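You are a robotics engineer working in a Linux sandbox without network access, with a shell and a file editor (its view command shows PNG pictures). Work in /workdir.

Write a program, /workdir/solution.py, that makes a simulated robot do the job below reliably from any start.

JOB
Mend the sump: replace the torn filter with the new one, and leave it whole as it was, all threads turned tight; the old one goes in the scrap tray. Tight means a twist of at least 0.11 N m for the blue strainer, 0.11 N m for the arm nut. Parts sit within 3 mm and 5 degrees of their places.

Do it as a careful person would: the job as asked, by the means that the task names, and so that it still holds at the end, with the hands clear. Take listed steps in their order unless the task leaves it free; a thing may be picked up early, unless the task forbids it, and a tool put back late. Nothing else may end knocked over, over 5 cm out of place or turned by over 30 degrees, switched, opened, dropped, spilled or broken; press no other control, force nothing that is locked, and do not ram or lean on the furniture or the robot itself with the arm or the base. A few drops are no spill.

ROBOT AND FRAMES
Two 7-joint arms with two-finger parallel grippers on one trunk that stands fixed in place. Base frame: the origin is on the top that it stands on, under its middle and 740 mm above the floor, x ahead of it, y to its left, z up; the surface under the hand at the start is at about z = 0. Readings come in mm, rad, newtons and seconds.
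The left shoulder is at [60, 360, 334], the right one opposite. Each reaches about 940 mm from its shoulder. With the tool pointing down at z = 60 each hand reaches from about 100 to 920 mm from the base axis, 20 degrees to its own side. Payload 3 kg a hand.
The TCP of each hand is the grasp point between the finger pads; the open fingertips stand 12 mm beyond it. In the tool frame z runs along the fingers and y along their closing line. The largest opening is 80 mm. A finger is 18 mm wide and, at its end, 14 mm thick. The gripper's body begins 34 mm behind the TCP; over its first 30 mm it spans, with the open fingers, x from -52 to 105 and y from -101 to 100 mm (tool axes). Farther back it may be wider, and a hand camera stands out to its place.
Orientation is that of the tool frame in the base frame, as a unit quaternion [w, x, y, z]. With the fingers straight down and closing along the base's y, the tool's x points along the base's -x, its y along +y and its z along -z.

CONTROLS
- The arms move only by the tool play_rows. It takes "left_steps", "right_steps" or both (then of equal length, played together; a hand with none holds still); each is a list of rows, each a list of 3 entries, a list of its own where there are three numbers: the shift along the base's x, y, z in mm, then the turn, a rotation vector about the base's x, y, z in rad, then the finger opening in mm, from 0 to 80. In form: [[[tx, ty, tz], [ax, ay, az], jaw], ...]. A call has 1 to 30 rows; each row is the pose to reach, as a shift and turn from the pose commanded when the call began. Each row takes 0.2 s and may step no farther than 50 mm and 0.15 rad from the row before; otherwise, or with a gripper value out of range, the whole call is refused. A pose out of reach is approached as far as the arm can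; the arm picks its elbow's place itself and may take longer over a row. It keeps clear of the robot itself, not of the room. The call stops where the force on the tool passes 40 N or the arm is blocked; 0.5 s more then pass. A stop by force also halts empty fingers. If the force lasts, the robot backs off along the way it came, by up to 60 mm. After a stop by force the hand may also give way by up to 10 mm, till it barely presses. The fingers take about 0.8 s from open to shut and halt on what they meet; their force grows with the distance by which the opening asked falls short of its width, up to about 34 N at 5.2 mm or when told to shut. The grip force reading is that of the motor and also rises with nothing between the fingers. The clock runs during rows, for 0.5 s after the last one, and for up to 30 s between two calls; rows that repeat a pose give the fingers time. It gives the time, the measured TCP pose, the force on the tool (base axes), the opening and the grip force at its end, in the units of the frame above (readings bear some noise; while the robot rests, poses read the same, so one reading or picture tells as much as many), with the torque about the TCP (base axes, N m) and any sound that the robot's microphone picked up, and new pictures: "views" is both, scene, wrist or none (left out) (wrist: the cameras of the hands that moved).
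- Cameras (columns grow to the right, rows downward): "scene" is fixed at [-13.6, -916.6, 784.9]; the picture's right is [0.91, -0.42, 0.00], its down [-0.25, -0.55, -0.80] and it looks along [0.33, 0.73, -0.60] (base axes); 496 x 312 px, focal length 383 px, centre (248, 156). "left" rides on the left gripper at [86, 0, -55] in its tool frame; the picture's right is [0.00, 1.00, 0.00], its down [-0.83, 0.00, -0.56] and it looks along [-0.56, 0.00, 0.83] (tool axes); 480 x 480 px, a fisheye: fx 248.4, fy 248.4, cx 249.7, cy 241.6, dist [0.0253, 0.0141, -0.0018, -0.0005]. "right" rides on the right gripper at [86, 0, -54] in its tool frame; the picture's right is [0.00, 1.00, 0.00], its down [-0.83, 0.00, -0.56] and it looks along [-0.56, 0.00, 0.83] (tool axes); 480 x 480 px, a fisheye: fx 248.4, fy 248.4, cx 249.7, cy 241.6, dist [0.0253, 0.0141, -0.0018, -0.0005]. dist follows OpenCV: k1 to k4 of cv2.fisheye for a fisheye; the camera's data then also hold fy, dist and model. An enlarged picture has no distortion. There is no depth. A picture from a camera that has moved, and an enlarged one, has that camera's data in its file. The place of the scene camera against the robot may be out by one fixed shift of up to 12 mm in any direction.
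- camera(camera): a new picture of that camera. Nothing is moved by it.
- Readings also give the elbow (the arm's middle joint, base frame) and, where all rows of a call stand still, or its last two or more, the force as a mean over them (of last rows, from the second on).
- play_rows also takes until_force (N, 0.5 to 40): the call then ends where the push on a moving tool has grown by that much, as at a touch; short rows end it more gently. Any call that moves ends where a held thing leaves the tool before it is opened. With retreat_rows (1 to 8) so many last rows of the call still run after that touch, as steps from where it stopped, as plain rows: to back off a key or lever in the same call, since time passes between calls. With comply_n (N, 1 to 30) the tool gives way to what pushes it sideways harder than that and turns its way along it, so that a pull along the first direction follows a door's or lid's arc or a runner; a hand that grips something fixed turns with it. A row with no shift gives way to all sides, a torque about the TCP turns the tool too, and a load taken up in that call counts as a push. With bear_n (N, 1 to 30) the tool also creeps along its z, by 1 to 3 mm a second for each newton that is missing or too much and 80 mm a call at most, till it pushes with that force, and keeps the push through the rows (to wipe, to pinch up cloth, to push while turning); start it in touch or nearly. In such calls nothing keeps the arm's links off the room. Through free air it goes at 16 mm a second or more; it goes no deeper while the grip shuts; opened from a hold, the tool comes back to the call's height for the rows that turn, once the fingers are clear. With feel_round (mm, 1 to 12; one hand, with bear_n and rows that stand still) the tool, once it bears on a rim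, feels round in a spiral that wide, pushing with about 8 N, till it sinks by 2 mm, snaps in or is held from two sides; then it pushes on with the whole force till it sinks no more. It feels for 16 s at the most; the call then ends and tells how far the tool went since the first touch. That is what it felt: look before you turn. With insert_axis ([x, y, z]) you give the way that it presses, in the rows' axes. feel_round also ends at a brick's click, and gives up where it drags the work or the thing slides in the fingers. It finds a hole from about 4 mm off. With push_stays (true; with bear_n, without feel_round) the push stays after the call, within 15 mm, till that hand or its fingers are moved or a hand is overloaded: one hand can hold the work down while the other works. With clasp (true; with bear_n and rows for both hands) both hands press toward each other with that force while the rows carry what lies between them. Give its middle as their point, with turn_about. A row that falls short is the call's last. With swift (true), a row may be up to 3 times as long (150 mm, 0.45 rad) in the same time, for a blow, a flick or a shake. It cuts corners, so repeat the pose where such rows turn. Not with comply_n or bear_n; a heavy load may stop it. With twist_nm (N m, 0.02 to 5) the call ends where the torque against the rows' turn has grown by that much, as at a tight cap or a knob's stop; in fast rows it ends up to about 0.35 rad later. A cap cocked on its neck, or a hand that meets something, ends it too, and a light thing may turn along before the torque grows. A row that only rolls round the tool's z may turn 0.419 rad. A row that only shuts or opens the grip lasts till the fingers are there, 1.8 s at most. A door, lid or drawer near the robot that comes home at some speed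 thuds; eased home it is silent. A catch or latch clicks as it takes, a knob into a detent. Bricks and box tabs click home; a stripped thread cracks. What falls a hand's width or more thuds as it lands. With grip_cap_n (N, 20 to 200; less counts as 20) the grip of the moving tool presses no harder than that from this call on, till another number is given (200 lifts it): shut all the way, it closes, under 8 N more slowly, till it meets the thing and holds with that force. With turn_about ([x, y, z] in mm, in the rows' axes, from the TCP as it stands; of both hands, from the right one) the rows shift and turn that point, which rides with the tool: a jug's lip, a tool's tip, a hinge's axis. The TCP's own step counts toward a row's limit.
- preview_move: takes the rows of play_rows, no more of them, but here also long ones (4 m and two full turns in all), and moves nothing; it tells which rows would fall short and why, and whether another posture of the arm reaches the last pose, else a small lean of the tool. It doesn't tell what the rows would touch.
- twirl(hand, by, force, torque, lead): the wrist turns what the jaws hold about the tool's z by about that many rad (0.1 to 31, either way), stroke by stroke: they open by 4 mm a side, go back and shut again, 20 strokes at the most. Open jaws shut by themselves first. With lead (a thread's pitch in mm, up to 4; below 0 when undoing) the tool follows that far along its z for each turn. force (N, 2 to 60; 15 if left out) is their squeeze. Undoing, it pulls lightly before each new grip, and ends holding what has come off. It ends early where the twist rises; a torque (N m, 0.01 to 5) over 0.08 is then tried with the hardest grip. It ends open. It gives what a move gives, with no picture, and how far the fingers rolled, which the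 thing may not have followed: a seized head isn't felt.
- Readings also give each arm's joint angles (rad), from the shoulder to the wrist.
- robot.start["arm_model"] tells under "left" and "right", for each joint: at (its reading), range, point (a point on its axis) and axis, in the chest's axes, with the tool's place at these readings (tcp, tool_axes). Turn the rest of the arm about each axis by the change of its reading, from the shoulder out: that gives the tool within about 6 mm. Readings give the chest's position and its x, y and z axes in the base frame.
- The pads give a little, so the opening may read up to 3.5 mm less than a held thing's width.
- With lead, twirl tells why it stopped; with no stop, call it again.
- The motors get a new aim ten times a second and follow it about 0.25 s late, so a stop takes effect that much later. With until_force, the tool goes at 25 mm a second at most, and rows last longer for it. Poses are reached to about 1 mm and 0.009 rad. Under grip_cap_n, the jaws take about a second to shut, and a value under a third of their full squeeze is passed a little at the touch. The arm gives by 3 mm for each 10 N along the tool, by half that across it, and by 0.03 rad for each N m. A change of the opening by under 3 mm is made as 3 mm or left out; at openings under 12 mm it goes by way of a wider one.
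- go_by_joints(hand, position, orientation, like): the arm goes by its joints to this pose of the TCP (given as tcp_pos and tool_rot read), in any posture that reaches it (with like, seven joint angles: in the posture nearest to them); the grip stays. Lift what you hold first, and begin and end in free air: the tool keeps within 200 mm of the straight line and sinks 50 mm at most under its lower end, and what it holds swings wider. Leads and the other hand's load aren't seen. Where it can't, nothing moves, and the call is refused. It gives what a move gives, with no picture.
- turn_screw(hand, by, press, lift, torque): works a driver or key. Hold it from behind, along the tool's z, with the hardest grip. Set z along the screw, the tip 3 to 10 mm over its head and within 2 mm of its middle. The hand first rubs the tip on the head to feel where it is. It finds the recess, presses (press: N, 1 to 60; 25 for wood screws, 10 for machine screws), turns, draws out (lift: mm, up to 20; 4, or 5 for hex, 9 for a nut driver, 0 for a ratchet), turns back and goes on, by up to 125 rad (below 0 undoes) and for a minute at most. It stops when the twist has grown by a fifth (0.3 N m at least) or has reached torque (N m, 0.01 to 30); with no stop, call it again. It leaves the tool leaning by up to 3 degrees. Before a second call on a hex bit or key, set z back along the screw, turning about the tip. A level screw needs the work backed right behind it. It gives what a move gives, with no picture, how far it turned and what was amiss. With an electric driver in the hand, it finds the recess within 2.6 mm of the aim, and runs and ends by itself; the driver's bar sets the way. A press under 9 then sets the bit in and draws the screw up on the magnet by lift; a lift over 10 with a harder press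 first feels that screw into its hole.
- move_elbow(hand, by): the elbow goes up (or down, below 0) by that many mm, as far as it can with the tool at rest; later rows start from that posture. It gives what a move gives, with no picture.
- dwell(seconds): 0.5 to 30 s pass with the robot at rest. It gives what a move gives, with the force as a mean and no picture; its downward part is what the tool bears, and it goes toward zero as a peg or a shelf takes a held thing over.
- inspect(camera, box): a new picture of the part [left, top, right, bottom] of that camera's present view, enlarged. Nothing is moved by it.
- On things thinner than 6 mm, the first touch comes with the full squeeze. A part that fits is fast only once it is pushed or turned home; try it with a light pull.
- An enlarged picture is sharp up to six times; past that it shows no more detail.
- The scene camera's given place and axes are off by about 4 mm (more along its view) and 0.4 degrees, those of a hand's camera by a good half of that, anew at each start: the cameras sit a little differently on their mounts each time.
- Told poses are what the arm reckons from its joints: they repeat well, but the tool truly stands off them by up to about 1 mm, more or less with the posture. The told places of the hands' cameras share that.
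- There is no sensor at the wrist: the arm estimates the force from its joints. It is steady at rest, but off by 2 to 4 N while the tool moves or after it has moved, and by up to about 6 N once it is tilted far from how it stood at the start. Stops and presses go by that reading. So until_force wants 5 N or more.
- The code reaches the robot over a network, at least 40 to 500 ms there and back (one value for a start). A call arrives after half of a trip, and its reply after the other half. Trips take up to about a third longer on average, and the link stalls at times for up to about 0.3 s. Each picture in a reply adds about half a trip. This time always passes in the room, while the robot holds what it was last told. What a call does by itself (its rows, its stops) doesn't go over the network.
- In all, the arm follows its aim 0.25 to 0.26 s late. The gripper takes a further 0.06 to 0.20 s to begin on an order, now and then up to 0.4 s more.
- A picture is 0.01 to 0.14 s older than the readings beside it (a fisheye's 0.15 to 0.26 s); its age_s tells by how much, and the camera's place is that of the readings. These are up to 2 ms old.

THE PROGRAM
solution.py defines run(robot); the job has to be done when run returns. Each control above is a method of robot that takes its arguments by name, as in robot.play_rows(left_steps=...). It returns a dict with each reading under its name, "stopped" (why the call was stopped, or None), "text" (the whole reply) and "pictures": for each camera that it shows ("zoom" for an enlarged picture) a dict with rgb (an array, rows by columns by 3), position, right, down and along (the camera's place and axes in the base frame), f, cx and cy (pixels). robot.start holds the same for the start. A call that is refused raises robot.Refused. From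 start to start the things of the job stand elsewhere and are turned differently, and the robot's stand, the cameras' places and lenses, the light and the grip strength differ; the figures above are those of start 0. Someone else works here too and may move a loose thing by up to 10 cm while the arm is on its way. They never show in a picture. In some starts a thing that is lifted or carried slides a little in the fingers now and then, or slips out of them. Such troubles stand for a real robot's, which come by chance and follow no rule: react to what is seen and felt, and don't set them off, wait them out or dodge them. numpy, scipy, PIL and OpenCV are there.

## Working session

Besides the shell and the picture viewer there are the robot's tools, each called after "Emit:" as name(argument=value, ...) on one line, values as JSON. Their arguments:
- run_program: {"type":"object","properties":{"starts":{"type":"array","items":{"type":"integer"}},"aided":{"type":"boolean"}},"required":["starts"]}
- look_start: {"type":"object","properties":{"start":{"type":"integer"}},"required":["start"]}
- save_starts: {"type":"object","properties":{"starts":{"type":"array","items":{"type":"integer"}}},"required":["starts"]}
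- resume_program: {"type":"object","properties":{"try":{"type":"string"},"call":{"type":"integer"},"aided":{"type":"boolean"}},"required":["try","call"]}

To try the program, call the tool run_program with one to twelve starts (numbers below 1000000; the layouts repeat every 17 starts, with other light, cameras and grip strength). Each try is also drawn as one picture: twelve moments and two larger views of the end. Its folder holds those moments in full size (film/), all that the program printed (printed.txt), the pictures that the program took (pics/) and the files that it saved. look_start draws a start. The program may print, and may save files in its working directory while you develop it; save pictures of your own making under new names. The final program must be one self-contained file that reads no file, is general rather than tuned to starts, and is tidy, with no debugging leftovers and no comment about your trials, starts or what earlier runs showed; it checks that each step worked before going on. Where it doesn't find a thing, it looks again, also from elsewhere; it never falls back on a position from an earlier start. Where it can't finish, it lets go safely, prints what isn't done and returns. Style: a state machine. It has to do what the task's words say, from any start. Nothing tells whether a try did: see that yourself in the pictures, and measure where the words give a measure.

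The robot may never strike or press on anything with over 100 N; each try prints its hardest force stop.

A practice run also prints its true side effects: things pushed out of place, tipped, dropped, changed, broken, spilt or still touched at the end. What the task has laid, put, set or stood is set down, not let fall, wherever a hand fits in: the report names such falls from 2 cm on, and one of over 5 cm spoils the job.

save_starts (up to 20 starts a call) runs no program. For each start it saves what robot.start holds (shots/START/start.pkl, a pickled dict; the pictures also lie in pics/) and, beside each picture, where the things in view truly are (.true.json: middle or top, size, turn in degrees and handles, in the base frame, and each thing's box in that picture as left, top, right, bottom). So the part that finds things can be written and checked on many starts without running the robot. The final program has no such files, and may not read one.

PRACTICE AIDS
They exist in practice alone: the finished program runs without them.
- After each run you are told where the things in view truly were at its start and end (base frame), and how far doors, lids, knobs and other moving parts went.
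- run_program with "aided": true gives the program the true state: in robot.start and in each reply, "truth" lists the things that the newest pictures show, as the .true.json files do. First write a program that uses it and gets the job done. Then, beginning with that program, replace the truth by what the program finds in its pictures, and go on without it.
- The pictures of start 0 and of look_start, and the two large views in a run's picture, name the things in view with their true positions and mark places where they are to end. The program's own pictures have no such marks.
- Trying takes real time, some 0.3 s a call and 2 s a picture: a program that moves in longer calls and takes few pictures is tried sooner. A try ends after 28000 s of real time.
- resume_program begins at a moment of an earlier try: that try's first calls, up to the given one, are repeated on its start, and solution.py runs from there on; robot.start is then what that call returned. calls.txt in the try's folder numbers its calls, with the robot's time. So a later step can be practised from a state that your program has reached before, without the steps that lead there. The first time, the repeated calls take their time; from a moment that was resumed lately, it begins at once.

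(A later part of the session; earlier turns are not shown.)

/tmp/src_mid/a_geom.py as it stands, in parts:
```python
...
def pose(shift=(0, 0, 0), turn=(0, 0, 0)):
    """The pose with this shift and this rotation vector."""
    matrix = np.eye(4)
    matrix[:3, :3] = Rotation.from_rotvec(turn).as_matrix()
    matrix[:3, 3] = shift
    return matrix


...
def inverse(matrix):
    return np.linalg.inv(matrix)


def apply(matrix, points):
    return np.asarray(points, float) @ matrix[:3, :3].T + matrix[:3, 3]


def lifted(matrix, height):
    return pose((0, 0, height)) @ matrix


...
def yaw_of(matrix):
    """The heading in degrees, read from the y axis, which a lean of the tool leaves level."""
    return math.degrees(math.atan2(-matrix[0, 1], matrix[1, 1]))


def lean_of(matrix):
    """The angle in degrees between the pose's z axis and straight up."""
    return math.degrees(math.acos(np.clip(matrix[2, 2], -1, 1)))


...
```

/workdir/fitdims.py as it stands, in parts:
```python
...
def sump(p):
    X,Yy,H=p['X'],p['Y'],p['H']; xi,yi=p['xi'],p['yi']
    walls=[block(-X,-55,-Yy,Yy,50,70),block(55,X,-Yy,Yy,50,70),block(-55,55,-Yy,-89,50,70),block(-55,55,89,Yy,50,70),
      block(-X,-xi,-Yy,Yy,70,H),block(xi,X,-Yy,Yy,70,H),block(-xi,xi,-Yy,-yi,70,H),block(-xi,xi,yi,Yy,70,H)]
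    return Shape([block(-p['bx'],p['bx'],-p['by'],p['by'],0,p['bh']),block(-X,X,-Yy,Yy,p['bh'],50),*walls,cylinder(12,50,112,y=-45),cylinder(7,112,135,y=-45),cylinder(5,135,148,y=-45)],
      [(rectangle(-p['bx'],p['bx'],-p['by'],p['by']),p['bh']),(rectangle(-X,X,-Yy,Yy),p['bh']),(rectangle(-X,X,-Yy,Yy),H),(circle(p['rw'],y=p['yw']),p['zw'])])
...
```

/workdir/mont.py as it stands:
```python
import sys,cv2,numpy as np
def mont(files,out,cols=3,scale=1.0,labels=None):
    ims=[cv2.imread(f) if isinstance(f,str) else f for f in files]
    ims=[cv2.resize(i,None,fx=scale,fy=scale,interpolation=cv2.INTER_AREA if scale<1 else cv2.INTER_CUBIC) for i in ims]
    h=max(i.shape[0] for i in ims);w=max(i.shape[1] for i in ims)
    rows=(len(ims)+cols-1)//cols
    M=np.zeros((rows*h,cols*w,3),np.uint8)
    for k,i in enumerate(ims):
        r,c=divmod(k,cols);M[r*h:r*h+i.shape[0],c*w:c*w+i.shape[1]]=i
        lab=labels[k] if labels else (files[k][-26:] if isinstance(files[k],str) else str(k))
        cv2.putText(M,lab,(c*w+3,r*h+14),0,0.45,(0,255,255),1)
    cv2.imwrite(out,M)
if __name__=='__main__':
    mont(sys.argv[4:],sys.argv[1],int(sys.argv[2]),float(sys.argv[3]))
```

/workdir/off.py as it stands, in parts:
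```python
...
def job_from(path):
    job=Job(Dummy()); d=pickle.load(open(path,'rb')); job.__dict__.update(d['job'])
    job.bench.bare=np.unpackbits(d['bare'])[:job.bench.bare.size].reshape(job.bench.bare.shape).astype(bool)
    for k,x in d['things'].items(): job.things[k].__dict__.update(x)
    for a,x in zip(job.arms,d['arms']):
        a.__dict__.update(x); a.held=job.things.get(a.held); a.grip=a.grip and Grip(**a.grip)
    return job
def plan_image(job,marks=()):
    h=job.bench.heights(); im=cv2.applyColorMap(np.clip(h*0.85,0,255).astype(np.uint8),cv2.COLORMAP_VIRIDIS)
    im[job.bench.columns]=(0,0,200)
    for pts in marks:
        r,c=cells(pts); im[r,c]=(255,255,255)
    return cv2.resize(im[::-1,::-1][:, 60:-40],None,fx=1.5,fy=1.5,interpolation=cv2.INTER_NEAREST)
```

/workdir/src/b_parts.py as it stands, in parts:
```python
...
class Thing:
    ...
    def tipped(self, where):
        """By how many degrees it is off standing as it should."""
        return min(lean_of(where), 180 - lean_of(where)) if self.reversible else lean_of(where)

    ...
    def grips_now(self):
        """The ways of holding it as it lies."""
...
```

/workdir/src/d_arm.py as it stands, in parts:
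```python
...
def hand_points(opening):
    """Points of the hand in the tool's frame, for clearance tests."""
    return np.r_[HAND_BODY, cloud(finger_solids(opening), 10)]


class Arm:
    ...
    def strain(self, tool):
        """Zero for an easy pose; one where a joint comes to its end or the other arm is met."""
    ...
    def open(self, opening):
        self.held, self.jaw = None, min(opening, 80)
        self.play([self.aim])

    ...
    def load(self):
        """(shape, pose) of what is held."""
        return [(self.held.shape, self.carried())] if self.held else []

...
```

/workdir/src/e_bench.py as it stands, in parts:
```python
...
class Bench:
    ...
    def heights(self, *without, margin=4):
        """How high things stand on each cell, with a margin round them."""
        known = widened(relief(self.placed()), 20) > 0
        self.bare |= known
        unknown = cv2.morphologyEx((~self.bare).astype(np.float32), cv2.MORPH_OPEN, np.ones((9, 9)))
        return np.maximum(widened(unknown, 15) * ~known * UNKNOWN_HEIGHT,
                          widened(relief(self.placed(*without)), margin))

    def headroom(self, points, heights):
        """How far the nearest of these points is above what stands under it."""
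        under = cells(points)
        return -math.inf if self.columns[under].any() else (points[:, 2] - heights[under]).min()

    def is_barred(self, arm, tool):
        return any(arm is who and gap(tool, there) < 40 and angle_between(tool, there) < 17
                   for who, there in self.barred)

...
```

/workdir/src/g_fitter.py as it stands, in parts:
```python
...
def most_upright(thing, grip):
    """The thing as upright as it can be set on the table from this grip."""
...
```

```bash
cd /workdir && cat src/h_job* src/z_dev* drops.py off.py build.sh drops.sh lg.sh; cat dv.py
```

```text
# ---------------------------------------------------------------------------------------------
# The job
# ---------------------------------------------------------------------------------------------

class State(Enum):
    SURVEY = "look the bench over"
    FIND = "find the {}"
    TAKE_OFF = "take the {} off the sump"
    STAND_UP = "stand the {} up"
    SCRAP = "put the {} in the scrap tray"
    PUT_IN = "put the {} in its place"
    CHECK = "check the work"
    RECOVER = "free the hands"
    DONE = "rest"


ORDER = ("torn filter", "filter", "steel screen", "blue strainer", "spray arm", "arm nut")
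MOST_VISITS = {State.FIND: 6, State.CHECK: 4, State.RECOVER: 60}    # to one state with one thing
USUAL_VISITS = 15


class Job(Fitter):
    def __init__(self, robot):
        super().__init__(robot)
        self.parts = [self.things[name] for name in ORDER]
        self.checked = False

    def next_state(self):
        """What is to be done next, as things stand, and with which thing."""
        if not self.kept_free:
            return State.SURVEY, None
        for thing in (self.tray, *self.parts):
            if thing.pose is None:
                return State.FIND, thing
        torn = self.parts[0]
        torn.fitted = self.in_tray(torn.pose, torn)
        to_do = [part for part in self.parts if not part.fitted]
        if not to_do:
            return State.DONE if self.checked else State.CHECK, None
        self.checked, due = False, to_do[0]
        scrap = due is torn
        covering = [part for part in self.parts[self.parts.index(due) + 1:] if part.seated]
        if covering and (due.seated or not scrap):
            return State.TAKE_OFF, covering[-1]
        if not due.is_upright():
            return State.STAND_UP, due
        return State.SCRAP if scrap else State.PUT_IN, due

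    def survey(self, _):
        if not self.bench.bare.any():
            for arm in self.arms:
                self.study(View(self.robot.start["pictures"][arm.side], arm), arm)
        for arm, lookout in zip(self.arms, (0, 1)):
            if arm.sump is None:
                self.travel(arm, self.lookouts(arm)[lookout])
                self.look(arm)
                if self.sump.pose is None:
                    self.find(self.sump)
                self.measure_sump(arm)
        for thing in (self.tray, self.things["filter"]):
            if thing.pose is None:
                self.find(thing)
        both = [Stance(arm, thing.grips[0]) for arm in self.arms]
        self.kept_free = [self.bench.spot(thing, thing.rests[0], both, self.sump.pose[:3, 3])[:3, 3]]

    def clear_away(self, thing):
        self.put_aside(self.fetch(thing))

    def scrap(self, thing):
        arm = self.fetch(thing, lifted(self.tray.pose, TRAY_FLOOR))
        for _ in range(3):
            where = lifted(self.tray.pose, TRAY_FLOOR)
            tool = self.bench.stance(arm, thing, arm.grip, where, self.bench.heights()).tool
            if tool is None:
                break
            self.travel(arm, lifted(tool, 110), tool)
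            self.sight(arm, self.tray)
            if gap(self.tray.pose, where) < 15:
                self.set_down(arm, lifted(self.tray.pose, TRAY_FLOOR))
                return
        raise Trouble(f"the {arm.side} hand doesn't get to the scrap tray")

    def put_in(self, thing):
        arm = self.fetch(thing, self.sump.pose @ thing.seat, in_sump=True)
        self.insert(arm)
        if thing.pitch:
            self.screw_in(arm)
        thing.seated, thing.fell = True, False
        self.note_sump(self.sump.pose)
        self.withdraw(arm)
        self.travel(arm, lifted(arm.aim, 30))
        if not self.is_in_seat(self.look(arm), thing):
            thing.lose(thing.pose, fell=True)
            raise Trouble(f"the {thing.name} hasn't stayed in its seat")
        thing.fitted = True

    def check(self, _):
        """See that the torn filter lies in the tray and the outer parts sit, and clear the hands away."""
        arm, torn = self.handiest(self.tray.pose[:3, 3]), self.parts[0]
        self.travel(arm, self.viewpoint(arm, self.tray.pose[:3, 3], 0, 200))
        self.sight(arm, self.tray)
        self.sight(arm, torn)
        arm, views = self.handiest(self.sump.pose[:3, 3]), []
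        for roll in (60, -60):
            self.travel(arm, self.viewpoint(arm, self.sump.pose[:3, 3], roll, 230))
            views.append(self.look(arm))
        for part in self.parts[2:]:
            part.fitted = any(self.is_in_seat(view, part) for view in views)
        for arm in self.arms:
            self.retire(arm)
        self.checked = True

    def recover(self, _):
        """Let go of what stands on something, set down what is carried, and lift the hands clear."""
        for arm in self.arms:
            if arm.held and arm.held.pose is None:
                arm.feel(arm.aim[2, 3] + 25, force=20)
                self.put_aside(arm)
            elif arm.aim[2, 3] < 200:
                self.withdraw(arm)

    def work(self, state, thing):
        """Do the work of this state. Returns the next state and its thing."""
        steps = {State.SURVEY: self.survey, State.FIND: self.find, State.TAKE_OFF: self.clear_away,
                 State.STAND_UP: self.clear_away, State.SCRAP: self.scrap, State.PUT_IN: self.put_in,
                 State.CHECK: self.check, State.RECOVER: self.recover}
        try:
            steps[state](thing)
        except (Trouble, self.robot.Refused) as trouble:
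            print(f"Trouble: {trouble}.")
            return State.RECOVER, None
        return self.next_state()

    def give_up(self, state, thing):
        print(f"Giving up: can't {state.value.format(thing and thing.name)}.")
        for arm in self.arms:
            try:
                if arm.held and arm.held.pose is None:
                    arm.feel(0)
                if arm.held:
                    self.withdraw(arm)
                self.retire(arm)
            except (Trouble, self.robot.Refused) as trouble:
                print(f"Trouble: {trouble}.")
        print("Not in place:", ", ".join(part.name for part in self.parts if not part.fitted) or "nothing")


def run(robot):
    job, visits = Job(robot), Counter()
    state, thing = job.next_state()
    while state is not State.DONE:
        visits[state, thing] += 1
        if visits[state, thing] > MOST_VISITS.get(state, USUAL_VISITS):
            job.give_up(state, thing)
            return
        state, thing = job.work(state, thing)
    print("The sump is mended.")


# ======================= dev layer (not part of the final program) =======================
import pickle, os, traceback, time, sys, builtins
DEV = dict(n=0, clock=0.0, job=None, state=None, truth=None, log=None, visits=None)
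def dlog(*a):
    DEV['log'].write(f"[{DEV['n']:3d} {DEV['clock']:6.1f}] " + ' '.join(str(x) for x in a) + '\n'); DEV['log'].flush()
def dpose(T):
    if T is None: return 'None'
    return '(%.1f %.1f %.1f y%.1f l%.1f)' % (*T[:3, 3], yaw_of(T), lean_of(T))
def dtool(T): return '(%.1f %.1f %.1f y%.1f l%.1f)' % (*T[:3, 3], yaw_of(T), 180 - lean_of(T)) if T is not None else 'None'
class Proxy:
    def __init__(s, r): s.r = r; s.start = r.start; s.Refused = r.Refused
    def __getattr__(s, name):
        f = getattr(s.r, name)
        def call(**kw):
            DEV['n'] += 1
            try: rep = f(**kw)
            except Exception as e:
                dlog(name, 'REFUSED', e); raise
            DEV['clock'] = rep.get('clock', DEV['clock'])
            if 'truth' in rep and rep.get('pictures'): DEV['truth'] = rep['truth']
            h = 'left' if 'left_steps' in kw or kw.get('hand') == 'left' else 'right'
            extra = [x[:230] for x in rep['text'].split('\n') if not x.startswith(('left_', 'right_', 'clock', 'chest', 'stops so', 'head pan')) and 'joints allow' not in x]
            if h + '_tcp_pos' in rep and name != 'camera':
                q = rep[h + '_tool_rot']; T = pose(rep[h + '_tcp_pos'], Rotation.from_quat([*q[1:], q[0]]).as_rotvec())
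                opts = {k: v for k, v in kw.items() if not k.endswith('_steps') and k not in ('position', 'orientation', 'like', 'hand')}
                dlog('   ', sys._getframe(2 if name == 'play_rows' else 1).f_code.co_name, h[0], len(kw.get(h + '_steps', [])), opts or '', dtool(T), 'F', rep.get(h + '_mean force', rep[h + '_force']), 'Tz', rep[h + '_wrist_torque'][2], 'o', rep[h + '_opening'], 'J', [round(x, 1) for x in rep[h + '_joint angles']], extra or '')
            elif name != 'camera' and 'every row is in reach' not in rep['text']: dlog('   ', name, extra)
            return rep
        return call
def dtruth():
    t = DEV['truth']
    return {x['name']: x for x in (t['things'] if isinstance(t, dict) else t or []) if 'centre' in x}
def dtrue(name):
    t = dtruth().get(name)
    return f"TRUE {t['centre']} y{t['yaw']} t{t.get('tilt')} {t.get('foot_top_z')}" if t else ''
_photo = Arm.photograph
def photograph(self):
    v = _photo(self); job = DEV['job']; f = sys._getframe(1); names = []
    while f and len(names) < 3:
        if f.f_code.co_name not in ('g', 'look'): names.append(f.f_code.co_name)
        f = f.f_back
    pickle.dump(dict(picture=v.picture, tool=v.tool, opening=self.opening, white=self.white, mount=self.mount, side=self.side, truth=dtruth(), state=DEV['state'], who=names[0], callers=names,
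                     poses={k: t.pose for k, t in job.things.items()}, last={k: t.last for k, t in job.things.items()}, undone={k: t.undone for k, t in job.things.items()},
                     seated=[k for k, t in job.things.items() if t.seated], held=self.held and self.held.name, grip=self.grip and self.grip.pose, sump=self.sump),
                open(f"v{DEV['n']:03d}.pkl", 'wb'))
    held = self.held and self.held.name
    dlog('  photo', '<'.join(names), *([held, 'believed', dpose(self.carried()), dtrue(held)] if held else []))
    return v
Arm.photograph = photograph
def dshow(x):
    if isinstance(x, Thing): return x.name + ':' + dpose(x.pose)
    if isinstance(x, Arm): return x.side
    if isinstance(x, Stance): return f'<{x.arm.side} {dtool(x.tool)} {x.cost:.2f}>'
    if isinstance(x, np.ndarray): return dpose(x) if x.shape == (4, 4) else str(np.round(x, 1))
    if isinstance(x, (list, tuple)): return '[' + ', '.join(dshow(y) for y in x) + ']'
    if isinstance(x, float): return '%.2f' % x
    return '.' if isinstance(x, (View, Shape)) else str(x)
def traced(cls, name):
    f = getattr(cls, name)
    def g(self, *a, **k):
        t0 = time.process_time(); r = f(self, *a, **k)
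        names = [x.name for x in a if isinstance(x, Thing)] if name.startswith(('sight', 'find', 'locate', 'is_in_seat')) else []
        dlog(' ', name, dshow(a), '->', dshow(r), '%.1fs' % (time.process_time() - t0), *[dtrue(n) for n in names])
        return r
    setattr(cls, name, g)
for _c, _names in ((Job, 'plan sight locate fit_sump fetch set_down insert seen_in_hand line_up unscrew screw_in is_in_seat find_on_sump'), (Bench, 'spot')):
    for _n in _names.split():
        if hasattr(_c, _n): traced(_c, _n)
_sih = seen_in_hand
def seen_in_hand(view, arm):
    r = _sih(view, arm); dlog('  seen_in_hand', dshow(r)); return r
DYN = 'pose last fell seated undone fitted'.split()
def dsave(job, state, thing):
    d = dict(state=state.name, thing=thing and thing.name, n=DEV['n'], things={k: {a: getattr(t, a) for a in DYN} for k, t in job.things.items()}, bare=np.packbits(job.bench.bare),
             job={k: v for k, v in job.__dict__.items() if k in ('kept_free', 'checked')},
             arms=[{k: (v.name if isinstance(v, Thing) else v.__dict__ if isinstance(v, Grip) else v) for k, v in a.__dict__.items() if k not in ('robot', 'play')} for a in job.arms])
    pickle.dump(d, open(f"state{DEV['n']:03d}.pkl", 'wb'))
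_work = Job.work
def work(self, state, thing):
    DEV['state'] = state.name + ' ' + (thing.name if thing else ''); dsave(self, state, thing); dlog('STATE', DEV['state'])
    return _work(self, state, thing)
Job.work = work
_init, _next, _run = Job.__init__, Job.next_state, run
def init(job, robot):
    _init(job, robot); DEV['job'] = job
    if RESUME:
        d = pickle.load(open(RESUME, 'rb')); DEV['n'] = d['n']; job.__dict__.update(d['job'])
        job.bench.bare = np.unpackbits(d['bare'])[:job.bench.bare.size].reshape(job.bench.bare.shape).astype(bool)
        for k, x in d['things'].items(): job.things[k].__dict__.update(x)
        for a, x in zip(job.arms, d['arms']):
            a.__dict__.update(x); a.held = job.things.get(a.held); a.grip = a.grip and Grip(**a.grip)
        DEV['first'] = State[d['state']], job.things.get(d['thing'])
    if HOOK: exec(open(HOOK).read(), dict(globals(), job=job, robot=robot))
Job.__init__ = init
Job.next_state = lambda job: DEV.pop('first', None) or _next(job)
def run(robot):
    DEV['log'] = open('log.txt', 'w')
    robot = Proxy(robot)
    if RESUME:
        s0 = pickle.load(open('/workdir/shots/0/start.pkl', 'rb')); robot.start = dict(s0, **{k: v for k, v in robot.start.items() if k != 'pictures'})
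    said = Counter()
    def say(*a):
        dlog('PRINT', *a); said[a] += 1
        if said[a] <= 2: builtins.print(f"@{DEV['n']} {DEV['state']}:", ' '.join(a)[:110])
    globals()['print'] = say
    try: _run(robot)
    except SystemExit: pass
    except Exception:
        dlog(traceback.format_exc()); print('CRASH', traceback.format_exc().strip().split('\n')[-1][:200])
# practice only: let carried things fall by opening the fingers, to exercise the recovery
import random, zlib
rng = random.Random(zlib.crc32(robot.start['pictures']['left']['rgb'].tobytes()) + SALT)
plan = dict(t=None, left=MOST)
_lift = job.lift_out
def lift_out(arm):
    t0 = DEV['clock']; _lift(arm); plan['t'] = None
    if plan['left'] and (not ONLY or arm.held.name in ONLY) and not DEV['state'].startswith('STAND') and rng.random() < CHANCE:
        plan['t'] = max(t0 + rng.uniform(2, 12), DEV['clock'] + 0.2)
job.lift_out = lift_out
def wrap(arm):
    real = arm.play
    def play(poses, **options):
        th = arm.held
        if plan['t'] is None or not th or th.pose is not None or 'twist_nm' in options: return real(poses, **options)
        k = max(int((plan['t'] - DEV['clock']) / 0.2), 0)
        if k >= min(len(poses), 27): return real(poses, **options)
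        plan['t'] = None; plan['left'] -= 1
        now = (poses + poses[-1:] * 3)[:k + 3]; rows = arm.rows_for(now)
        for r in rows[k:]: r[2] = min(80.0, arm.grip.width + 25)
        arm.note(robot.play_rows(**{arm.side + '_steps': rows}, **options)); arm.aim = arm.tool
        dlog('INJECTED DROP', th.name, dpose(arm.carried()))
        real([arm.aim] * 2)
    arm.play = play
for a in job.arms: wrap(a)
"""Offline job: load a state file into a Job with a dummy robot."""
import pickle,glob,sys,time
for f in sorted(glob.glob('/workdir/src/[a-y]_*.py')): exec(compile(open(f).read(),f,'exec'))
class Dummy:
    Refused=KeyError
    start=pickle.load(open('/workdir/shots/0/start.pkl','rb'))
def job_from(path):
    job=Job(Dummy()); d=pickle.load(open(path,'rb')); job.__dict__.update(d['job'])
    job.bench.bare=np.unpackbits(d['bare'])[:job.bench.bare.size].reshape(job.bench.bare.shape).astype(bool)
    for k,x in d['things'].items(): job.things[k].__dict__.update(x)
    for a,x in zip(job.arms,d['arms']):
        a.__dict__.update(x); a.held=job.things.get(a.held); a.grip=a.grip and Grip(**a.grip)
    return job
def plan_image(job,marks=()):
    h=job.bench.heights(); im=cv2.applyColorMap(np.clip(h*0.85,0,255).astype(np.uint8),cv2.COLORMAP_VIRIDIS)
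    im[job.bench.columns]=(0,0,200)
    for pts in marks:
        r,c=cells(pts); im[r,c]=(255,255,255)
    return cv2.resize(im[::-1,::-1][:, 60:-40],None,fx=1.5,fy=1.5,interpolation=cv2.INTER_NEAREST)
#!/bin/bash
# usage: build.sh final | build.sh [resume-state.pkl] [hook.py]
cd /workdir
if [ "$1" = final ]; then cat src/[a-y]_*.py > solution.py
else (cat src/[a-y]_*.py; echo; echo "RESUME = '${1:+/workdir/$1}'"; echo "HOOK = '${2:+/workdir/$2}'"; cat src/z_dev.py) > solution.py; fi
python3 -m py_compile solution.py && wc -l solution.py
#!/bin/bash
for d in /workdir/runs/$1_*; do awk -v r=${d##*start} '/INJECTED DROP/{sub(/.*DROP /,""); printf "%s DROP %s", r, $0; name=$1" "; want=1; next} want&&/TRUE/&&/(locate|is_in_seat)/{s=$0; n=substr($0,1,4); sub(/.*TRUE/,"",s); print " => " n s; want=0} END{if(want)print ""}' $d/log.txt; done
#!/bin/bash
# lg.sh run from to [width]
awk -v a=$2 -v b=$3 '{n=substr($0,2,index($0,"]")-2); split(n,p," "); if ($0 ~ /^\[/) cur=p[1]+0; if (cur>=a && cur<=b) print}' /workdir/runs/$1*/log.txt | sed -e "s/the commanded pose now lies on the row's line, as far along as the tool got//; s/the force on the tool changed by as much as was asked/FORCE/; s/stopped in row/row/; s/ (left hand)//; s/ (right hand)//; s/'until_force'/uf/; s/, /,/g; s/   */ /g" | cut -c1-${4:-190}
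import pickle,glob,json,sys,time
for f in ['a_geom','b_parts','c_vision']: exec(open(f'/workdir/src/{f}.py').read())
from mont import mont
def toolpose(l,h):
    q=l[h+'_tool_rot'];T=np.eye(4);T[:3,:3]=Rotation.from_quat([*q[1:],q[0]]).as_matrix();T[:3,3]=l[h+'_tcp_pos'];return T
from types import SimpleNamespace as NS
_w={}
def whitefor(f,side):
    import os; r=os.path.dirname(f)
    if (r,side) not in _w:
        for g in sorted(glob.glob(r+'/v*.pkl')):
            d=pickle.load(open(g,'rb'))
            if d['side']==side: _w[r,side]=white_of(d['picture']); break
    return _w[r,side]
def oldview(f,h):
    d=pickle.load(open(f,'rb'));return View(d,toolpose(d['last'],h),d['last'][h+'_opening'],np.eye(4))
def startview(s,h):
    d=pickle.load(open(f'shots/{s}/start.pkl','rb'));return View(d['pictures'][h],NS(tool=toolpose(d,h),opening=80,mount=np.eye(4),white=white_of(d['pictures'][h])))
def colvis(v):
    C=dict(green=(0,160,0),red=(0,0,255),blue=(255,0,0),brown=(0,140,255),plain=(200,200,200))
    o=sum(v.colours[k][...,None]*np.array(c) for k,c in C.items())
    return (o*(0.4+0.6*v.usable[...,None])).astype(np.uint8)
def overlay(v,items,others=(),k=2,crop=None):
    im=cv2.resize(v.picture['rgb'][:,:,::-1],None,fx=k,fy=k,interpolation=cv2.INTER_CUBIC)
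    im=np.clip(im*(150/np.percentile(im,80)),0,255).astype(np.uint8)
    allp=[]
    for sh,w in items:
        p,px,n=shown_edges(v,sh,w,[o for o in list(items)+list(others) if o[0] is not sh])
        allp+=list(px)
        for u in (px+.5)*k-.5: cv2.circle(im,tuple(np.round(u*8).astype(int)),6,(0,255,255),-1,cv2.LINE_AA,3)
    if crop and len(allp):
        c=(np.mean([np.min(allp,0),np.max(allp,0)],0)*k).astype(int);x,y=np.clip(c-crop//2,0,480*k-crop);im=im[y:y+crop,x:x+crop]
    return im
def load(f):
    if not f.endswith('.pkl'):
        r,n=f.split(':'); f=glob.glob(f'/workdir/runs/{int(r):03d}_*/v{int(n):03d}.pkl')[0]
    d=pickle.load(open(f,'rb')); v=View(d['picture'],NS(tool=d['tool'],opening=d['opening'],mount=d['mount'],white=d['white'] if 'white' in d else whitefor(f,d['side']))); v.d=d; v.file=f
    return v
def truepose(v,name,things):
    t=v.d['truth'].get(name)
    if t is None: return None
    th=things[name]
    return flat(t['centre'][0],t['centre'][1],t['foot_top_z'][0],t['yaw']+(0 if name=='scrap tray' else 90))
def zoom(v,items,others=(),k=5,size=620,centre=None,mark=True):
    allp=[]
    for sh,w in items:
        p,px,n=shown_edges(v,sh,w,[o for o in list(items)+list(others) if o[0] is not sh]); allp+=list(px)
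    c=np.mean([np.min(allp,0),np.max(allp,0)],0) if centre is None else np.array(centre,float)
    M=np.array([[k,0,size/2-k*c[0]],[0,k,size/2-k*c[1]]],float)
    im=cv2.warpAffine(v.picture['rgb'][:,:,::-1],M,(size,size),flags=cv2.INTER_CUBIC)
    im=(np.clip(im/max(np.percentile(im,97),1),0,1)**0.75*255).astype(np.uint8)
    if mark:
        for u in np.array(allp)@M[:,:2].T+M[:,2]: cv2.circle(im,tuple(np.round(u*8).astype(int)),8,(0,255,255),-1,cv2.LINE_AA,3)
    return im
```

```bash
cd /workdir && for s in 54 56 58 47 55; do echo == $s; cat runs/029_start$s/printed.txt | head -30; ls runs/029_start$s/state* | tr '\n' ' ' | sed 's#runs/029_start[0-9]*/##g' | cut -c1-400; echo; done; grep -n STATE runs/029_start54/log.txt | head -30
```

```text
== 54
@251 SCRAP torn filter: Trouble: the torn filter slipped in the right hand.
@254 STAND_UP torn filter: Trouble: no hand can get at the torn filter or its place.
@254 STAND_UP torn filter: Trouble: no hand can get at the torn filter or its place.
@254 STAND_UP torn filter: Trouble: no hand can get at the torn filter or its place.
@254 STAND_UP torn filter: Trouble: no hand can get at the torn filter or its place.
@254 STAND_UP torn filter: Trouble: no hand can get at the torn filter or its place.
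@254 STAND_UP torn filter: Trouble: no hand can get at the torn filter or its place.
@254 STAND_UP torn filter: Trouble: no hand can get at the torn filter or its place.
@254 STAND_UP torn filter: Trouble: no hand can get at the torn filter or its place.
@254 STAND_UP torn filter: Trouble: no hand can get at the torn filter or its place.
@254 STAND_UP torn filter: Trouble: no hand can get at the torn filter or its place.
@254 STAND_UP torn filter: Trouble: no hand can get at the torn filter or its place.
@254 STAND_UP torn filter: Trouble: no hand can get at the torn filter or its place.
@254 STAND_UP torn filter: Trouble: no hand can get at the torn filter or its place.
@254 STAND_UP torn filter: Trouble: no hand can get at the torn filter or its place.
@254 STAND_UP torn filter: Trouble: no hand can get at the torn filter or its place.
@254 RECOVER : Giving up: can't stand the torn filter up.
@257 RECOVER : Not in place: torn filter, filter, steel screen, blue strainer, spray arm, arm nut
state000.pkl state037.pkl state140.pkl state157.pkl state190.pkl state211.pkl state251.pkl state254.pkl 

== 56
@200 TAKE_OFF blue strainer: Trouble: the blue strainer slipped in the left hand.
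@215 TAKE_OFF steel screen: Trouble: the steel screen slipped in the right hand.
@279 SCRAP torn filter: Trouble: the torn filter slipped in the right hand.
@333 PUT_IN steel screen: Trouble: the steel screen slipped in the right hand.
@355 STAND_UP blue strainer: Trouble: no hand can get at the blue strainer or its place.
@357 STAND_UP blue strainer: Trouble: no hand can get at the blue strainer or its place.
@359 STAND_UP blue strainer: Trouble: no hand can get at the blue strainer or its place.
@359 STAND_UP blue strainer: Trouble: no hand can get at the blue strainer or its place.
@359 STAND_UP blue strainer: Trouble: no hand can get at the blue strainer or its place.
@359 STAND_UP blue strainer: Trouble: no hand can get at the blue strainer or its place.
@359 STAND_UP blue strainer: Trouble: no hand can get at the blue strainer or its place.
@359 STAND_UP blue strainer: Trouble: no hand can get at the blue strainer or its place.
@359 STAND_UP blue strainer: Trouble: no hand can get at the blue strainer or its place.
@359 STAND_UP blue strainer: Trouble: no hand can get at the blue strainer or its place.
@359 STAND_UP blue strainer: Trouble: no hand can get at the blue strainer or its place.
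@359 STAND_UP blue strainer: Trouble: no hand can get at the blue strainer or its place.
@359 STAND_UP blue strainer: Trouble: no hand can get at the blue strainer or its place.
@359 STAND_UP blue strainer: Trouble: no hand can get at the blue strainer or its place.
@359 STAND_UP blue strainer: Trouble: no hand can get at the blue strainer or its place.
@359 RECOVER : Giving up: can't stand the blue strainer up.
@362 RECOVER : Not in place: blue strainer, spray arm, arm nut
state000.pkl state037.pkl state144.pkl state161.pkl state200.pkl state201.pkl state204.pkl state215.pkl state216.pkl state219.pkl state236.pkl state279.pkl state280.pkl state283.pkl state311.pkl state333.pkl state334.pkl state337.pkl state355.pkl state357.pkl state359.pkl 

== 58
@259 SCRAP torn filter: Trouble: the torn filter slipped in the right hand.
@280 PUT_IN filter: Trouble: the filter slipped in the right hand.
@299 STAND_UP filter: Trouble: there is no room for the filter.
@300 RECOVER : Trouble: there is no room for the filter.
@301 RECOVER : Trouble: there is no room for the filter.
@302 RECOVER : Trouble: there is no room for the filter.
@303 RECOVER : Trouble: there is no room for the filter.
@304 RECOVER : Trouble: there is no room for the filter.
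@305 RECOVER : Trouble: there is no room for the filter.
@306 RECOVER : Trouble: there is no room for the filter.
@307 RECOVER : Trouble: there is no room for the filter.
@308 RECOVER : Trouble: there is no room for the filter.
@309 RECOVER : Trouble: there is no room for the filter.
@310 RECOVER : Trouble: there is no room for the filter.
@311 RECOVER : Trouble: there is no room for the filter.
@312 RECOVER : Trouble: there is no room for the filter.
@313 RECOVER : Trouble: there is no room for the filter.
@314 RECOVER : Trouble: there is no room for the filter.
@315 RECOVER : Trouble: there is no room for the filter.
@316 RECOVER : Trouble: there is no room for the filter.
@317 RECOVER : Trouble: there is no room for the filter.
@318 RECOVER : Trouble: there is no room for the filter.
@319 RECOVER : Trouble: there is no room for the filter.
@320 RECOVER : Trouble: there is no room for the filter.
@321 RECOVER : Trouble: there is no room for the filter.
@322 RECOVER : Trouble: there is no room for the filter.
@323 RECOVER : Trouble: there is no room for the filter.
@324 RECOVER : Trouble: there is no room for the filter.
@325 RECOVER : Trouble: there is no room for the filter.
@326 RECOVER : Trouble: there is no room for the filter.
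state000.pkl state037.pkl state140.pkl state157.pkl state191.pkl state212.pkl state259.pkl state260.pkl state263.pkl state280.pkl state281.pkl state284.pkl state299.pkl state300.pkl state301.pkl state302.pkl state303.pkl state304.pkl state305.pkl state306.pkl state307.pkl state308.pkl state309.pkl state310.pkl state311.pkl state312.pkl state313.pkl state314.pkl state315.pkl state316.pkl state317.p

== 47
@184 TAKE_OFF blue strainer: Trouble: the blue strainer didn't come to stand.
@232 SCRAP torn filter: Trouble: the torn filter slipped in the left hand.
@244 SCRAP torn filter: Trouble: the fingers met something on their way down to the torn filter.
@250 SCRAP torn filter: Trouble: the fingers met something on their way down to the torn filter.
@256 SCRAP torn filter: Trouble: the fingers met something on their way down to the torn filter.
@262 SCRAP torn filter: Trouble: the fingers met something on their way down to the torn filter.
@270 SCRAP torn filter: Trouble: the fingers met something on their way down to the torn filter.
@277 SCRAP torn filter: Trouble: the fingers met something on their way down to the torn filter.
@283 SCRAP torn filter: Trouble: the fingers met something on their way down to the torn filter.
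@290 SCRAP torn filter: Trouble: the fingers met something on their way down to the torn filter.
@296 SCRAP torn filter: Trouble: the fingers met something on their way down to the torn filter.
@302 SCRAP torn filter: Trouble: the fingers met something on their way down to the torn filter.
@308 SCRAP torn filter: Trouble: the fingers met something on their way down to the torn filter.
@314 SCRAP torn filter: Trouble: the fingers met something on their way down to the torn filter.
@320 SCRAP torn filter: Trouble: the fingers met something on their way down to the torn filter.
@326 SCRAP torn filter: Trouble: the fingers met something on their way down to the torn filter.
@328 RECOVER : Giving up: can't put the torn filter in the scrap tray.
@331 RECOVER : Not in place: torn filter, filter, steel screen, blue strainer, spray arm, arm nut
state000.pkl state037.pkl state140.pkl state157.pkl state184.pkl state196.pkl state218.pkl state232.pkl state238.pkl state244.pkl state246.pkl state250.pkl state252.pkl state256.pkl state258.pkl state262.pkl state264.pkl state270.pkl state272.pkl state277.pkl state279.pkl state283.pkl state285.pkl state290.pkl state292.pkl state296.pkl state298.pkl state302.pkl state304.pkl state308.pkl state310.p

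== 55
@344 PUT_IN blue strainer: Trouble: the blue strainer slipped in the left hand.
@372 PUT_IN blue strainer: Trouble: the blue strainer didn't take its thread.
@375 RECOVER : Trouble: the left arm stopped on its way: stopped in row 2 (left hand): the force on the tool passed its limit at 50 N (the readings are from after the stop); the commanded pose is now the measured one.
@379 RECOVER : Trouble: the blue strainer slipped in the left hand.
@554 CHECK : The sump is mended.
state000.pkl state037.pkl state140.pkl state161.pkl state198.pkl state219.pkl state270.pkl state296.pkl state322.pkl state344.pkl state345.pkl state348.pkl state372.pkl state375.pkl state379.pkl state380.pkl state383.pkl state429.pkl state455.pkl state541.pkl 

1:[  0    0.0] STATE SURVEY 
35:[ 37   56.1] STATE TAKE_OFF arm nut
144:[140  230.7] STATE TAKE_OFF spray arm
166:[157  262.2] STATE TAKE_OFF blue strainer
205:[190  317.1] STATE TAKE_OFF steel screen
230:[211  364.3] STATE SCRAP torn filter
278:[251  444.8] STATE RECOVER 
279:[251  444.8] STATE FIND torn filter
283:[254  449.0] STATE STAND_UP torn filter
285:[254  449.0] STATE RECOVER 
286:[254  449.0] STATE STAND_UP torn filter
288:[254  449.0] STATE RECOVER 
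289:[254  449.0] STATE STAND_UP torn filter
291:[254  449.0] STATE RECOVER 
292:[254  449.0] STATE STAND_UP torn filter
294:[254  449.0] STATE RECOVER 
295:[254  449.0] STATE STAND_UP torn filter
297:[254  449.0] STATE RECOVER 
298:[254  449.0] STATE STAND_UP torn filter
300:[254  449.0] STATE RECOVER 
301:[254  449.0] STATE STAND_UP torn filter
303:[254  449.0] STATE RECOVER 
304:[254  449.0] STATE STAND_UP torn filter
306:[254  449.0] STATE RECOVER 
307:[254  449.0] STATE STAND_UP torn filter
309:[254  449.0] STATE RECOVER 
310:[254  449.0] STATE STAND_UP torn filter
312:[254  449.0] STATE RECOVER 
313:[254  449.0] STATE STAND_UP torn filter
315:[254  449.0] STATE RECOVER 
```

```bash
cd /workdir && cat > t5.py <<'E'
from off import *
ims=[]
for f,n in (('029_start54/state254','torn filter'),('029_start56/state359','blue strainer'),('029_start58/state300','filter')):
    j=job_from(f'runs/{f}.pkl'); th=j.things[n]
    print(f, None if th.pose is None else (th.pose[:3,3].round(), th.pose[:3,2].round(2)), 'sump', j.sump.pose[:3,3].round(), yaw_of(j.sump.pose))
    marks=[]
    if th.pose is not None:
        h=j.bench.heights(th)
        for g in th.grips_now():
            tool=th.pose@inverse(g.pose)
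            print('  yaw %4.0f lean %3.0f'%(yaw_of(tool),180-lean_of(tool)), 'strain',[round(max(a.strain(tool),a.strain(lifted(tool,100))),2) for a in j.arms], 'head %.0f'%j.bench.headroom(apply(tool,hand_points(g.opening)),h), 'tipped %.0f'%th.tipped(most_upright(th,g)), [j.bench.is_barred(a,tool) for a in j.arms])
        marks=[apply(th.pose,th.cloud)]
    else:
        a=[a for a in j.arms if a.held][0]; print(a.side, a.grip.pose.round(2), most_upright(th,a.grip).round(2))
    ims.append(plan_image(j,marks)[::2,::2])
cv2.imwrite('/tmp/m.png',np.vstack(ims))
E
python3 t5.py; ./lg.sh 029_start56 350 360 200 | sed 's/ J \[[^]]*\]//' | head -20;  ./lg.sh 029_start58 284 300 200 | sed 's/ J \[[^]]*\]//'
```

```text
029_start54/state254 (array([473.,  -0.,  24.]), array([-0.68,  0.73, -0.  ])) sump [ 369. -150.    0.] 0.016938281945581366
  yaw  133 lean  50 strain [0.12, 0.95] head -273 tipped 5 [False, False]
  yaw  133 lean  44 strain [0.11, 0.93] head -273 tipped 11 [False, False]
  yaw  133 lean  36 strain [0.09, 0.92] head -272 tipped 19 [False, False]
  yaw  133 lean  24 strain [0.07, 0.89] head -271 tipped 31 [False, False]
  yaw  133 lean  12 strain [0.05, 0.87] head -270 tipped 43 [False, False]
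  yaw  133 lean   0 strain [0.02, 0.85] head -268 tipped 35 [False, False]
  yaw  133 lean  12 strain [0.05, 0.87] head -270 tipped 23 [False, False]
  yaw  133 lean  20 strain [0.06, 0.88] head -271 tipped 15 [False, False]
  yaw  133 lean  26 strain [0.07, 0.9] head -272 tipped 9 [False, False]
  yaw  -47 lean  50 strain [0.85, np.float64(0.18)] head -274 tipped 5 [False, False]
  yaw  -47 lean  44 strain [0.84, 0.11] head -273 tipped 11 [False, False]
  yaw  -47 lean  36 strain [0.82, 0.09] head -272 tipped 19 [False, False]
  yaw  -47 lean  24 strain [0.8, 0.07] head -271 tipped 31 [False, False]
  yaw  -47 lean  12 strain [0.78, 0.04] head -270 tipped 43 [False, False]
  yaw  -47 lean   0 strain [0.76, 0.02] head -268 tipped 35 [False, False]
  yaw  -47 lean  12 strain [0.78, 0.04] head -270 tipped 23 [False, False]
  yaw  -47 lean  20 strain [0.8, 0.06] head -271 tipped 15 [False, False]
  yaw  -47 lean  26 strain [0.81, 0.07] head -272 tipped 9 [False, False]
029_start56/state359 (array([419., 375.,  13.]), array([0.24, 0.89, 0.39])) sump [320. -51.   0.] -0.0050382819394398275
  yaw   75 lean  50 strain [np.float64(4.57), 0.43] head -268 tipped 0 [False, False]
  yaw   75 lean  44 strain [np.float64(4.26), 0.42] head -268 tipped 0 [False, False]
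  yaw   75 lean  36 strain [np.float64(3.83), 0.4] head -268 tipped 0 [False, False]
  yaw   75 lean  24 strain [np.float64(3.17), 0.38] head -267 tipped 8 [False, False]
  yaw   75 lean  12 strain [np.float64(2.53), 0.36] head -265 tipped 20 [False, False]
  yaw   75 lean   0 strain [np.float64(1.92), 0.34] head -263 tipped 32 [False, False]
  yaw   75 lean  12 strain [np.float64(1.43), 0.36] head -262 tipped 44 [False, False]
  yaw   75 lean  20 strain [np.float64(1.17), 0.38] head -262 tipped 52 [False, False]
  yaw   75 lean  26 strain [np.float64(0.74), 0.46] head -256 tipped 64 [False, False]
  yaw -105 lean  50 strain [1.02, 0.13] head -264 tipped 63 [False, False]
  yaw -105 lean  44 strain [1.01, np.float64(0.15)] head -261 tipped 57 [False, False]
  yaw -105 lean  36 strain [0.99, np.float64(0.18)] head -258 tipped 48 [False, False]
  yaw -105 lean  24 strain [0.97, np.float64(0.16)] head -256 tipped 36 [False, False]
  yaw -105 lean  12 strain [np.float64(1.49), 0.06] head -262 tipped 24 [False, False]
  yaw -105 lean   0 strain [np.float64(1.97), 0.03] head -263 tipped 12 [False, False]
  yaw -105 lean  12 strain [np.float64(2.58), 0.06] head -265 tipped 0 [False, False]
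  yaw -105 lean  20 strain [np.float64(3.01), 0.07] head -266 tipped 0 [False, False]
  yaw -105 lean  26 strain [np.float64(3.34), 0.09] head -267 tipped 0 [False, False]
029_start58/state300 None sump [ 369. -199.   -0.] -0.49445747230313664
left [[ -0.77   0.     0.64 -18.13]
 [ -0.    -1.    -0.     0.  ]
 [  0.64  -0.     0.77 -15.6 ]
 [  0.     0.     0.     1.  ]] [[ 1.   -0.   -0.09  2.45]
 [-0.   -1.   -0.    0.  ]
 [-0.09  0.   -1.   58.19]
 [ 0.    0.    0.    1.  ]]
[350 685.5] play r 16 {uf: 7.0} (320.0 -53.9 87.0 y90.2 l0.4) F [-0.3,0.6,0.0] Tz -0.02 o 49.6 ["row 15: FORCE; "]
[350 685.5] insert [right] -> None 0.4s
[351 686.8] play r 1 (320.0 -53.9 87.0 y90.2 l0.3) F [-0.55,0.47,0.32] Tz -0.01 o 63.5 
[352 690.1] play r 12 {uf: 12} (319.8 -54.3 119.5 y90.2 l0.3) F [-0.6,-0.6,-0.2] Tz -0.1 o 63.5 
[354 692.4] play r 5 (319.8 -54.0 149.1 y90.2 l0.3) F [-0.24,0.55,0.41] Tz -0.17 o 63.5 
[355 692.4] photo put_in<work<work
[355 692.4] is_in_seat [.,steel screen:(320.3 -50.6 70.0 y-0.0 l0.0)] -> True 0.0s TRUE [320.0,-50.0,81.0] y-90.0 t0 [70.0,91.0]
[355 692.4] STATE STAND_UP blue strainer
[355 692.4] PRINT Trouble: no hand can get at the blue strainer or its place.
[355 692.4] STATE RECOVER 
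[356 694.2] play r 1 (319.9 -54.0 149.0 y90.2 l0.3) F [-0.25,0.71,0.28] Tz -0.16 o 77.7 
[357 697.5] play r 12 {uf: 12} (319.8 -54.5 181.1 y90.2 l0.3) F [0.0,0.3,0.6] Tz -0.19 o 77.7 
[357 697.5] STATE STAND_UP blue strainer
[357 697.5] PRINT Trouble: no hand can get at the blue strainer or its place.
[357 697.5] STATE RECOVER 
[358 698.6] play r 1 (319.8 -54.5 180.9 y90.2 l0.3) F [-0.01,0.28,0.59] Tz -0.16 o 77.7 
[359 701.9] play r 12 {uf: 12} (320.3 -54.7 212.9 y90.2 l0.3) F [-0.3,1.2,-1.2] Tz -0.14 o 77.7 
[359 701.9] STATE STAND_UP blue strainer
[359 701.9] PRINT Trouble: no hand can get at the blue strainer or its place.
[359 701.9] STATE RECOVER 
[284 457.5] photo find<work<work
[284 457.5] locate [.,filter:(367.1 52.4 24.1 y98.5 l90.0),[370.8 29. 20.7],250,[]] -> True 0.7s TRUE [363.0,80.0,24.0] y-171.0 t90 [-4.0,52.0]
[284 457.5] STATE STAND_UP filter
[284 457.5] plan [filter:(367.1 52.4 24.1 y98.5 l90.0),None,False] -> [<left (363.6 75.8 28.0 y-81.5 l50.0) 0.50>,None] 0.0s
[286 462.2] play r 16 (479.9 -360.6 449.4 y-0.3 l0.4) F [-0.07,-0.48,-1.53] Tz 0.16 o 0.0 
[287 466.0] swing r 0 (-117.9 -741.0 450.3 y-115.0 l0.3) F [-0.1,-0.8,1.4] Tz 0.15 o 0.0 
[288 467.8] swing l 0 (479.9 359.3 449.8 y-0.1 l0.3) F [0.9,0.8,-0.4] Tz -0.13 o 74.3 
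[290 472.9] play l 22 (363.6 75.6 137.9 y-81.6 l49.9) F [1.95,-3.06,-0.26] Tz 0.14 o 68.2 
[291 472.9] photo sight<approach<fetch
[291 472.9] locate [.,filter:(365.3 53.2 24.1 y98.2 l90.0),[367.1 52.4 24.1],160,[]] -> True 0.5s TRUE [363.0,80.0,24.0] y-171.0 t90 [-4.0,52.0]
[291 472.9] sight [left,filter:(365.3 53.2 24.1 y98.2 l90.0)] -> None 0.6s TRUE [363.0,80.0,24.0] y-171.0 t90 [-4.0,52.0]
[293 475.2] play l 5 (363.2 76.0 89.3 y-81.6 l50.0) F [0.57,-1.96,-0.15] Tz -0.06 o 68.2 
[294 475.2] photo sight<approach<fetch
[294 475.2] locate [.,filter:(365.4 53.2 24.1 y98.3 l90.0),[365.3 53.2 24.1],160,[]] -> True 0.5s TRUE [363.0,80.0,24.0] y-171.0 t90 [-4.0,52.0]
[294 475.2] sight [left,filter:(365.4 53.2 24.1 y98.3 l90.0)] -> None 0.5s TRUE [363.0,80.0,24.0] y-171.0 t90 [-4.0,52.0]
[295 477.2] play l 4 (362.3 76.0 69.3 y-81.6 l49.9) F [-0.1,-3.1,-1.1] Tz -0.13 o 68.2 
[296 480.5] play l 14 {uf: 7.0} (362.4 76.6 27.9 y-81.6 l50.0) F [-0.8,-0.9,-0.4] Tz -0.06 o 68.2 
[297 482.4] play l 2 (362.3 76.4 27.8 y-81.6 l50.0) F [-0.84,-0.91,-0.24] Tz -0.06 o 46.7 
[298 482.4] photo grasp<fetch<clear_away filter believed (365.7 53.0 23.9 y98.4 l90.0) TRUE [362.0,80.0,24.0] y-171.0 t90 [-4.0,52.0]
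[298 482.4] seen_in_hand [(365.3 53.3 24.0 y98.3 l90.0),0.94]
[299 484.5] play l 7 {uf: 20} (361.9 76.8 40.2 y-81.6 l49.9) F [-1.6,-2.3,-1.3] Tz -0.29 o 46.7 
[299 484.5] fetch [filter:None] -> left 1.6s
[299 484.5] PRINT Trouble: there is no room for the filter.
[299 484.5] STATE RECOVER 
[300 487.4] play l 10 {uf: 20} (362.2 76.8 65.1 y-81.6 l49.9) F [-1.0,-1.6,-1.2] Tz -0.22 o 46.7 
[300 487.4] PRINT Trouble: there is no room for the filter.
[300 487.4] STATE RECOVER 
```

View /tmp/m.png

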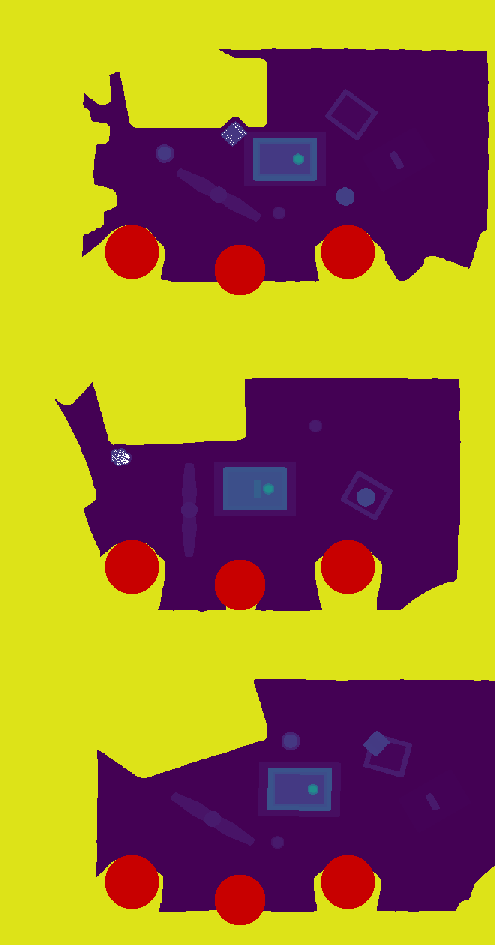

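```bash
cd /workdir && ls runs/029_start54/ runs/029_start54/film | head -80 | tr '\n' ' '; python3 - <<'E'
import json,glob
for s in (3,5,7):
    for f in glob.glob(f'/workdir/shots/{s}/pics/*scene.true.json'):
        t=json.load(open(f)); t=t['things'] if isinstance(t,dict) else t
        for x in t:
            if 'leaf' in x['name'] or 'sheet' in x['name'] or 'manual' in x['name'] or 1: print(s,{k:v for k,v in x.items() if k!='box'})
    break
E
```

```text
runs/029_start54/: calls.txt film film.png log.txt pics printed.txt solution.py state000.pkl state037.pkl state140.pkl state157.pkl state190.pkl state211.pkl state251.pkl state254.pkl v006.pkl v009.pkl v012.pkl v015.pkl v018.pkl v025.pkl v028.pkl v031.pkl v034.pkl v037.pkl v132.pkl v140.pkl v149.pkl v157.pkl v182.pkl v190.pkl v203.pkl v211.pkl v224.pkl v232.pkl v239.pkl v242.pkl v246.pkl v254.pkl  runs/029_start54/film: 00_0s.png 01_24s.png 02_53s.png 03_79s.png 04_101s.png 05_128s.png 06_151s.png 07_189s.png 08_236s.png 09_295s.png 10_373s.png 11_458s.png 3 {'name': 'filter', 'centre': [245.0, -350.0, 29.0], 'size': [48.0, 48.0, 57.0], 'yaw': 87.0, 'tilt': 0, 'foot_top_z': [0.0, 57.0]}
3 {'name': 'steel screen', 'centre': [370.0, -150.0, 81.0], 'size': [190.0, 122.0, 21.0], 'yaw': -90.0, 'tilt': 0, 'foot_top_z': [70.0, 91.0]}
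3 {'name': 'spray arm', 'centre': [370.0, -195.0, 123.0], 'size': [300.0, 40.0, 22.0], 'yaw': -90.0, 'tilt': 0, 'foot_top_z': [112.0, 134.0]}
3 {'name': 'blue strainer', 'centre': [370.0, -110.0, 72.0], 'size': [50.0, 50.0, 50.0], 'yaw': -90.0, 'tilt': 0, 'foot_top_z': [47.0, 97.0]}
3 {'name': 'arm nut', 'centre': [370.0, -195.0, 146.0], 'size': [32.0, 32.0, 21.0], 'yaw': -90.0, 'tilt': 0, 'foot_top_z': [135.0, 156.0]}
3 {'name': 'scrap tray', 'top': [523.0, -362.0, 4.0], 'size': [120.0, 100.0], 'yaw': -125.0}
3 {'name': 'sump leaflet', 'centre': [586.0, 138.0, 133.0], 'size': [420.0, 193.0, 265.0], 'yaw': -90.0, 'tilt': 0, 'foot_top_z': [0.0, 265.0]}
```

```bash
cd /workdir && python3 - <<'E'
from dv import *
import glob
ims=[]
for f in ['runs/029_start54/v254.pkl']+sorted(glob.glob('runs/029_start54/v0*.pkl'))[:9:4]:
    v=load(f); im=v.picture['rgb'][:,:,::-1]; ims.append(np.clip(im*(170/np.percentile(im,80)),0,255).astype(np.uint8))
cv2.imwrite('/tmp/m.png',np.vstack([np.hstack(ims[:2]),np.hstack(ims[2:4])]))
E
```

```text
(no output)
```

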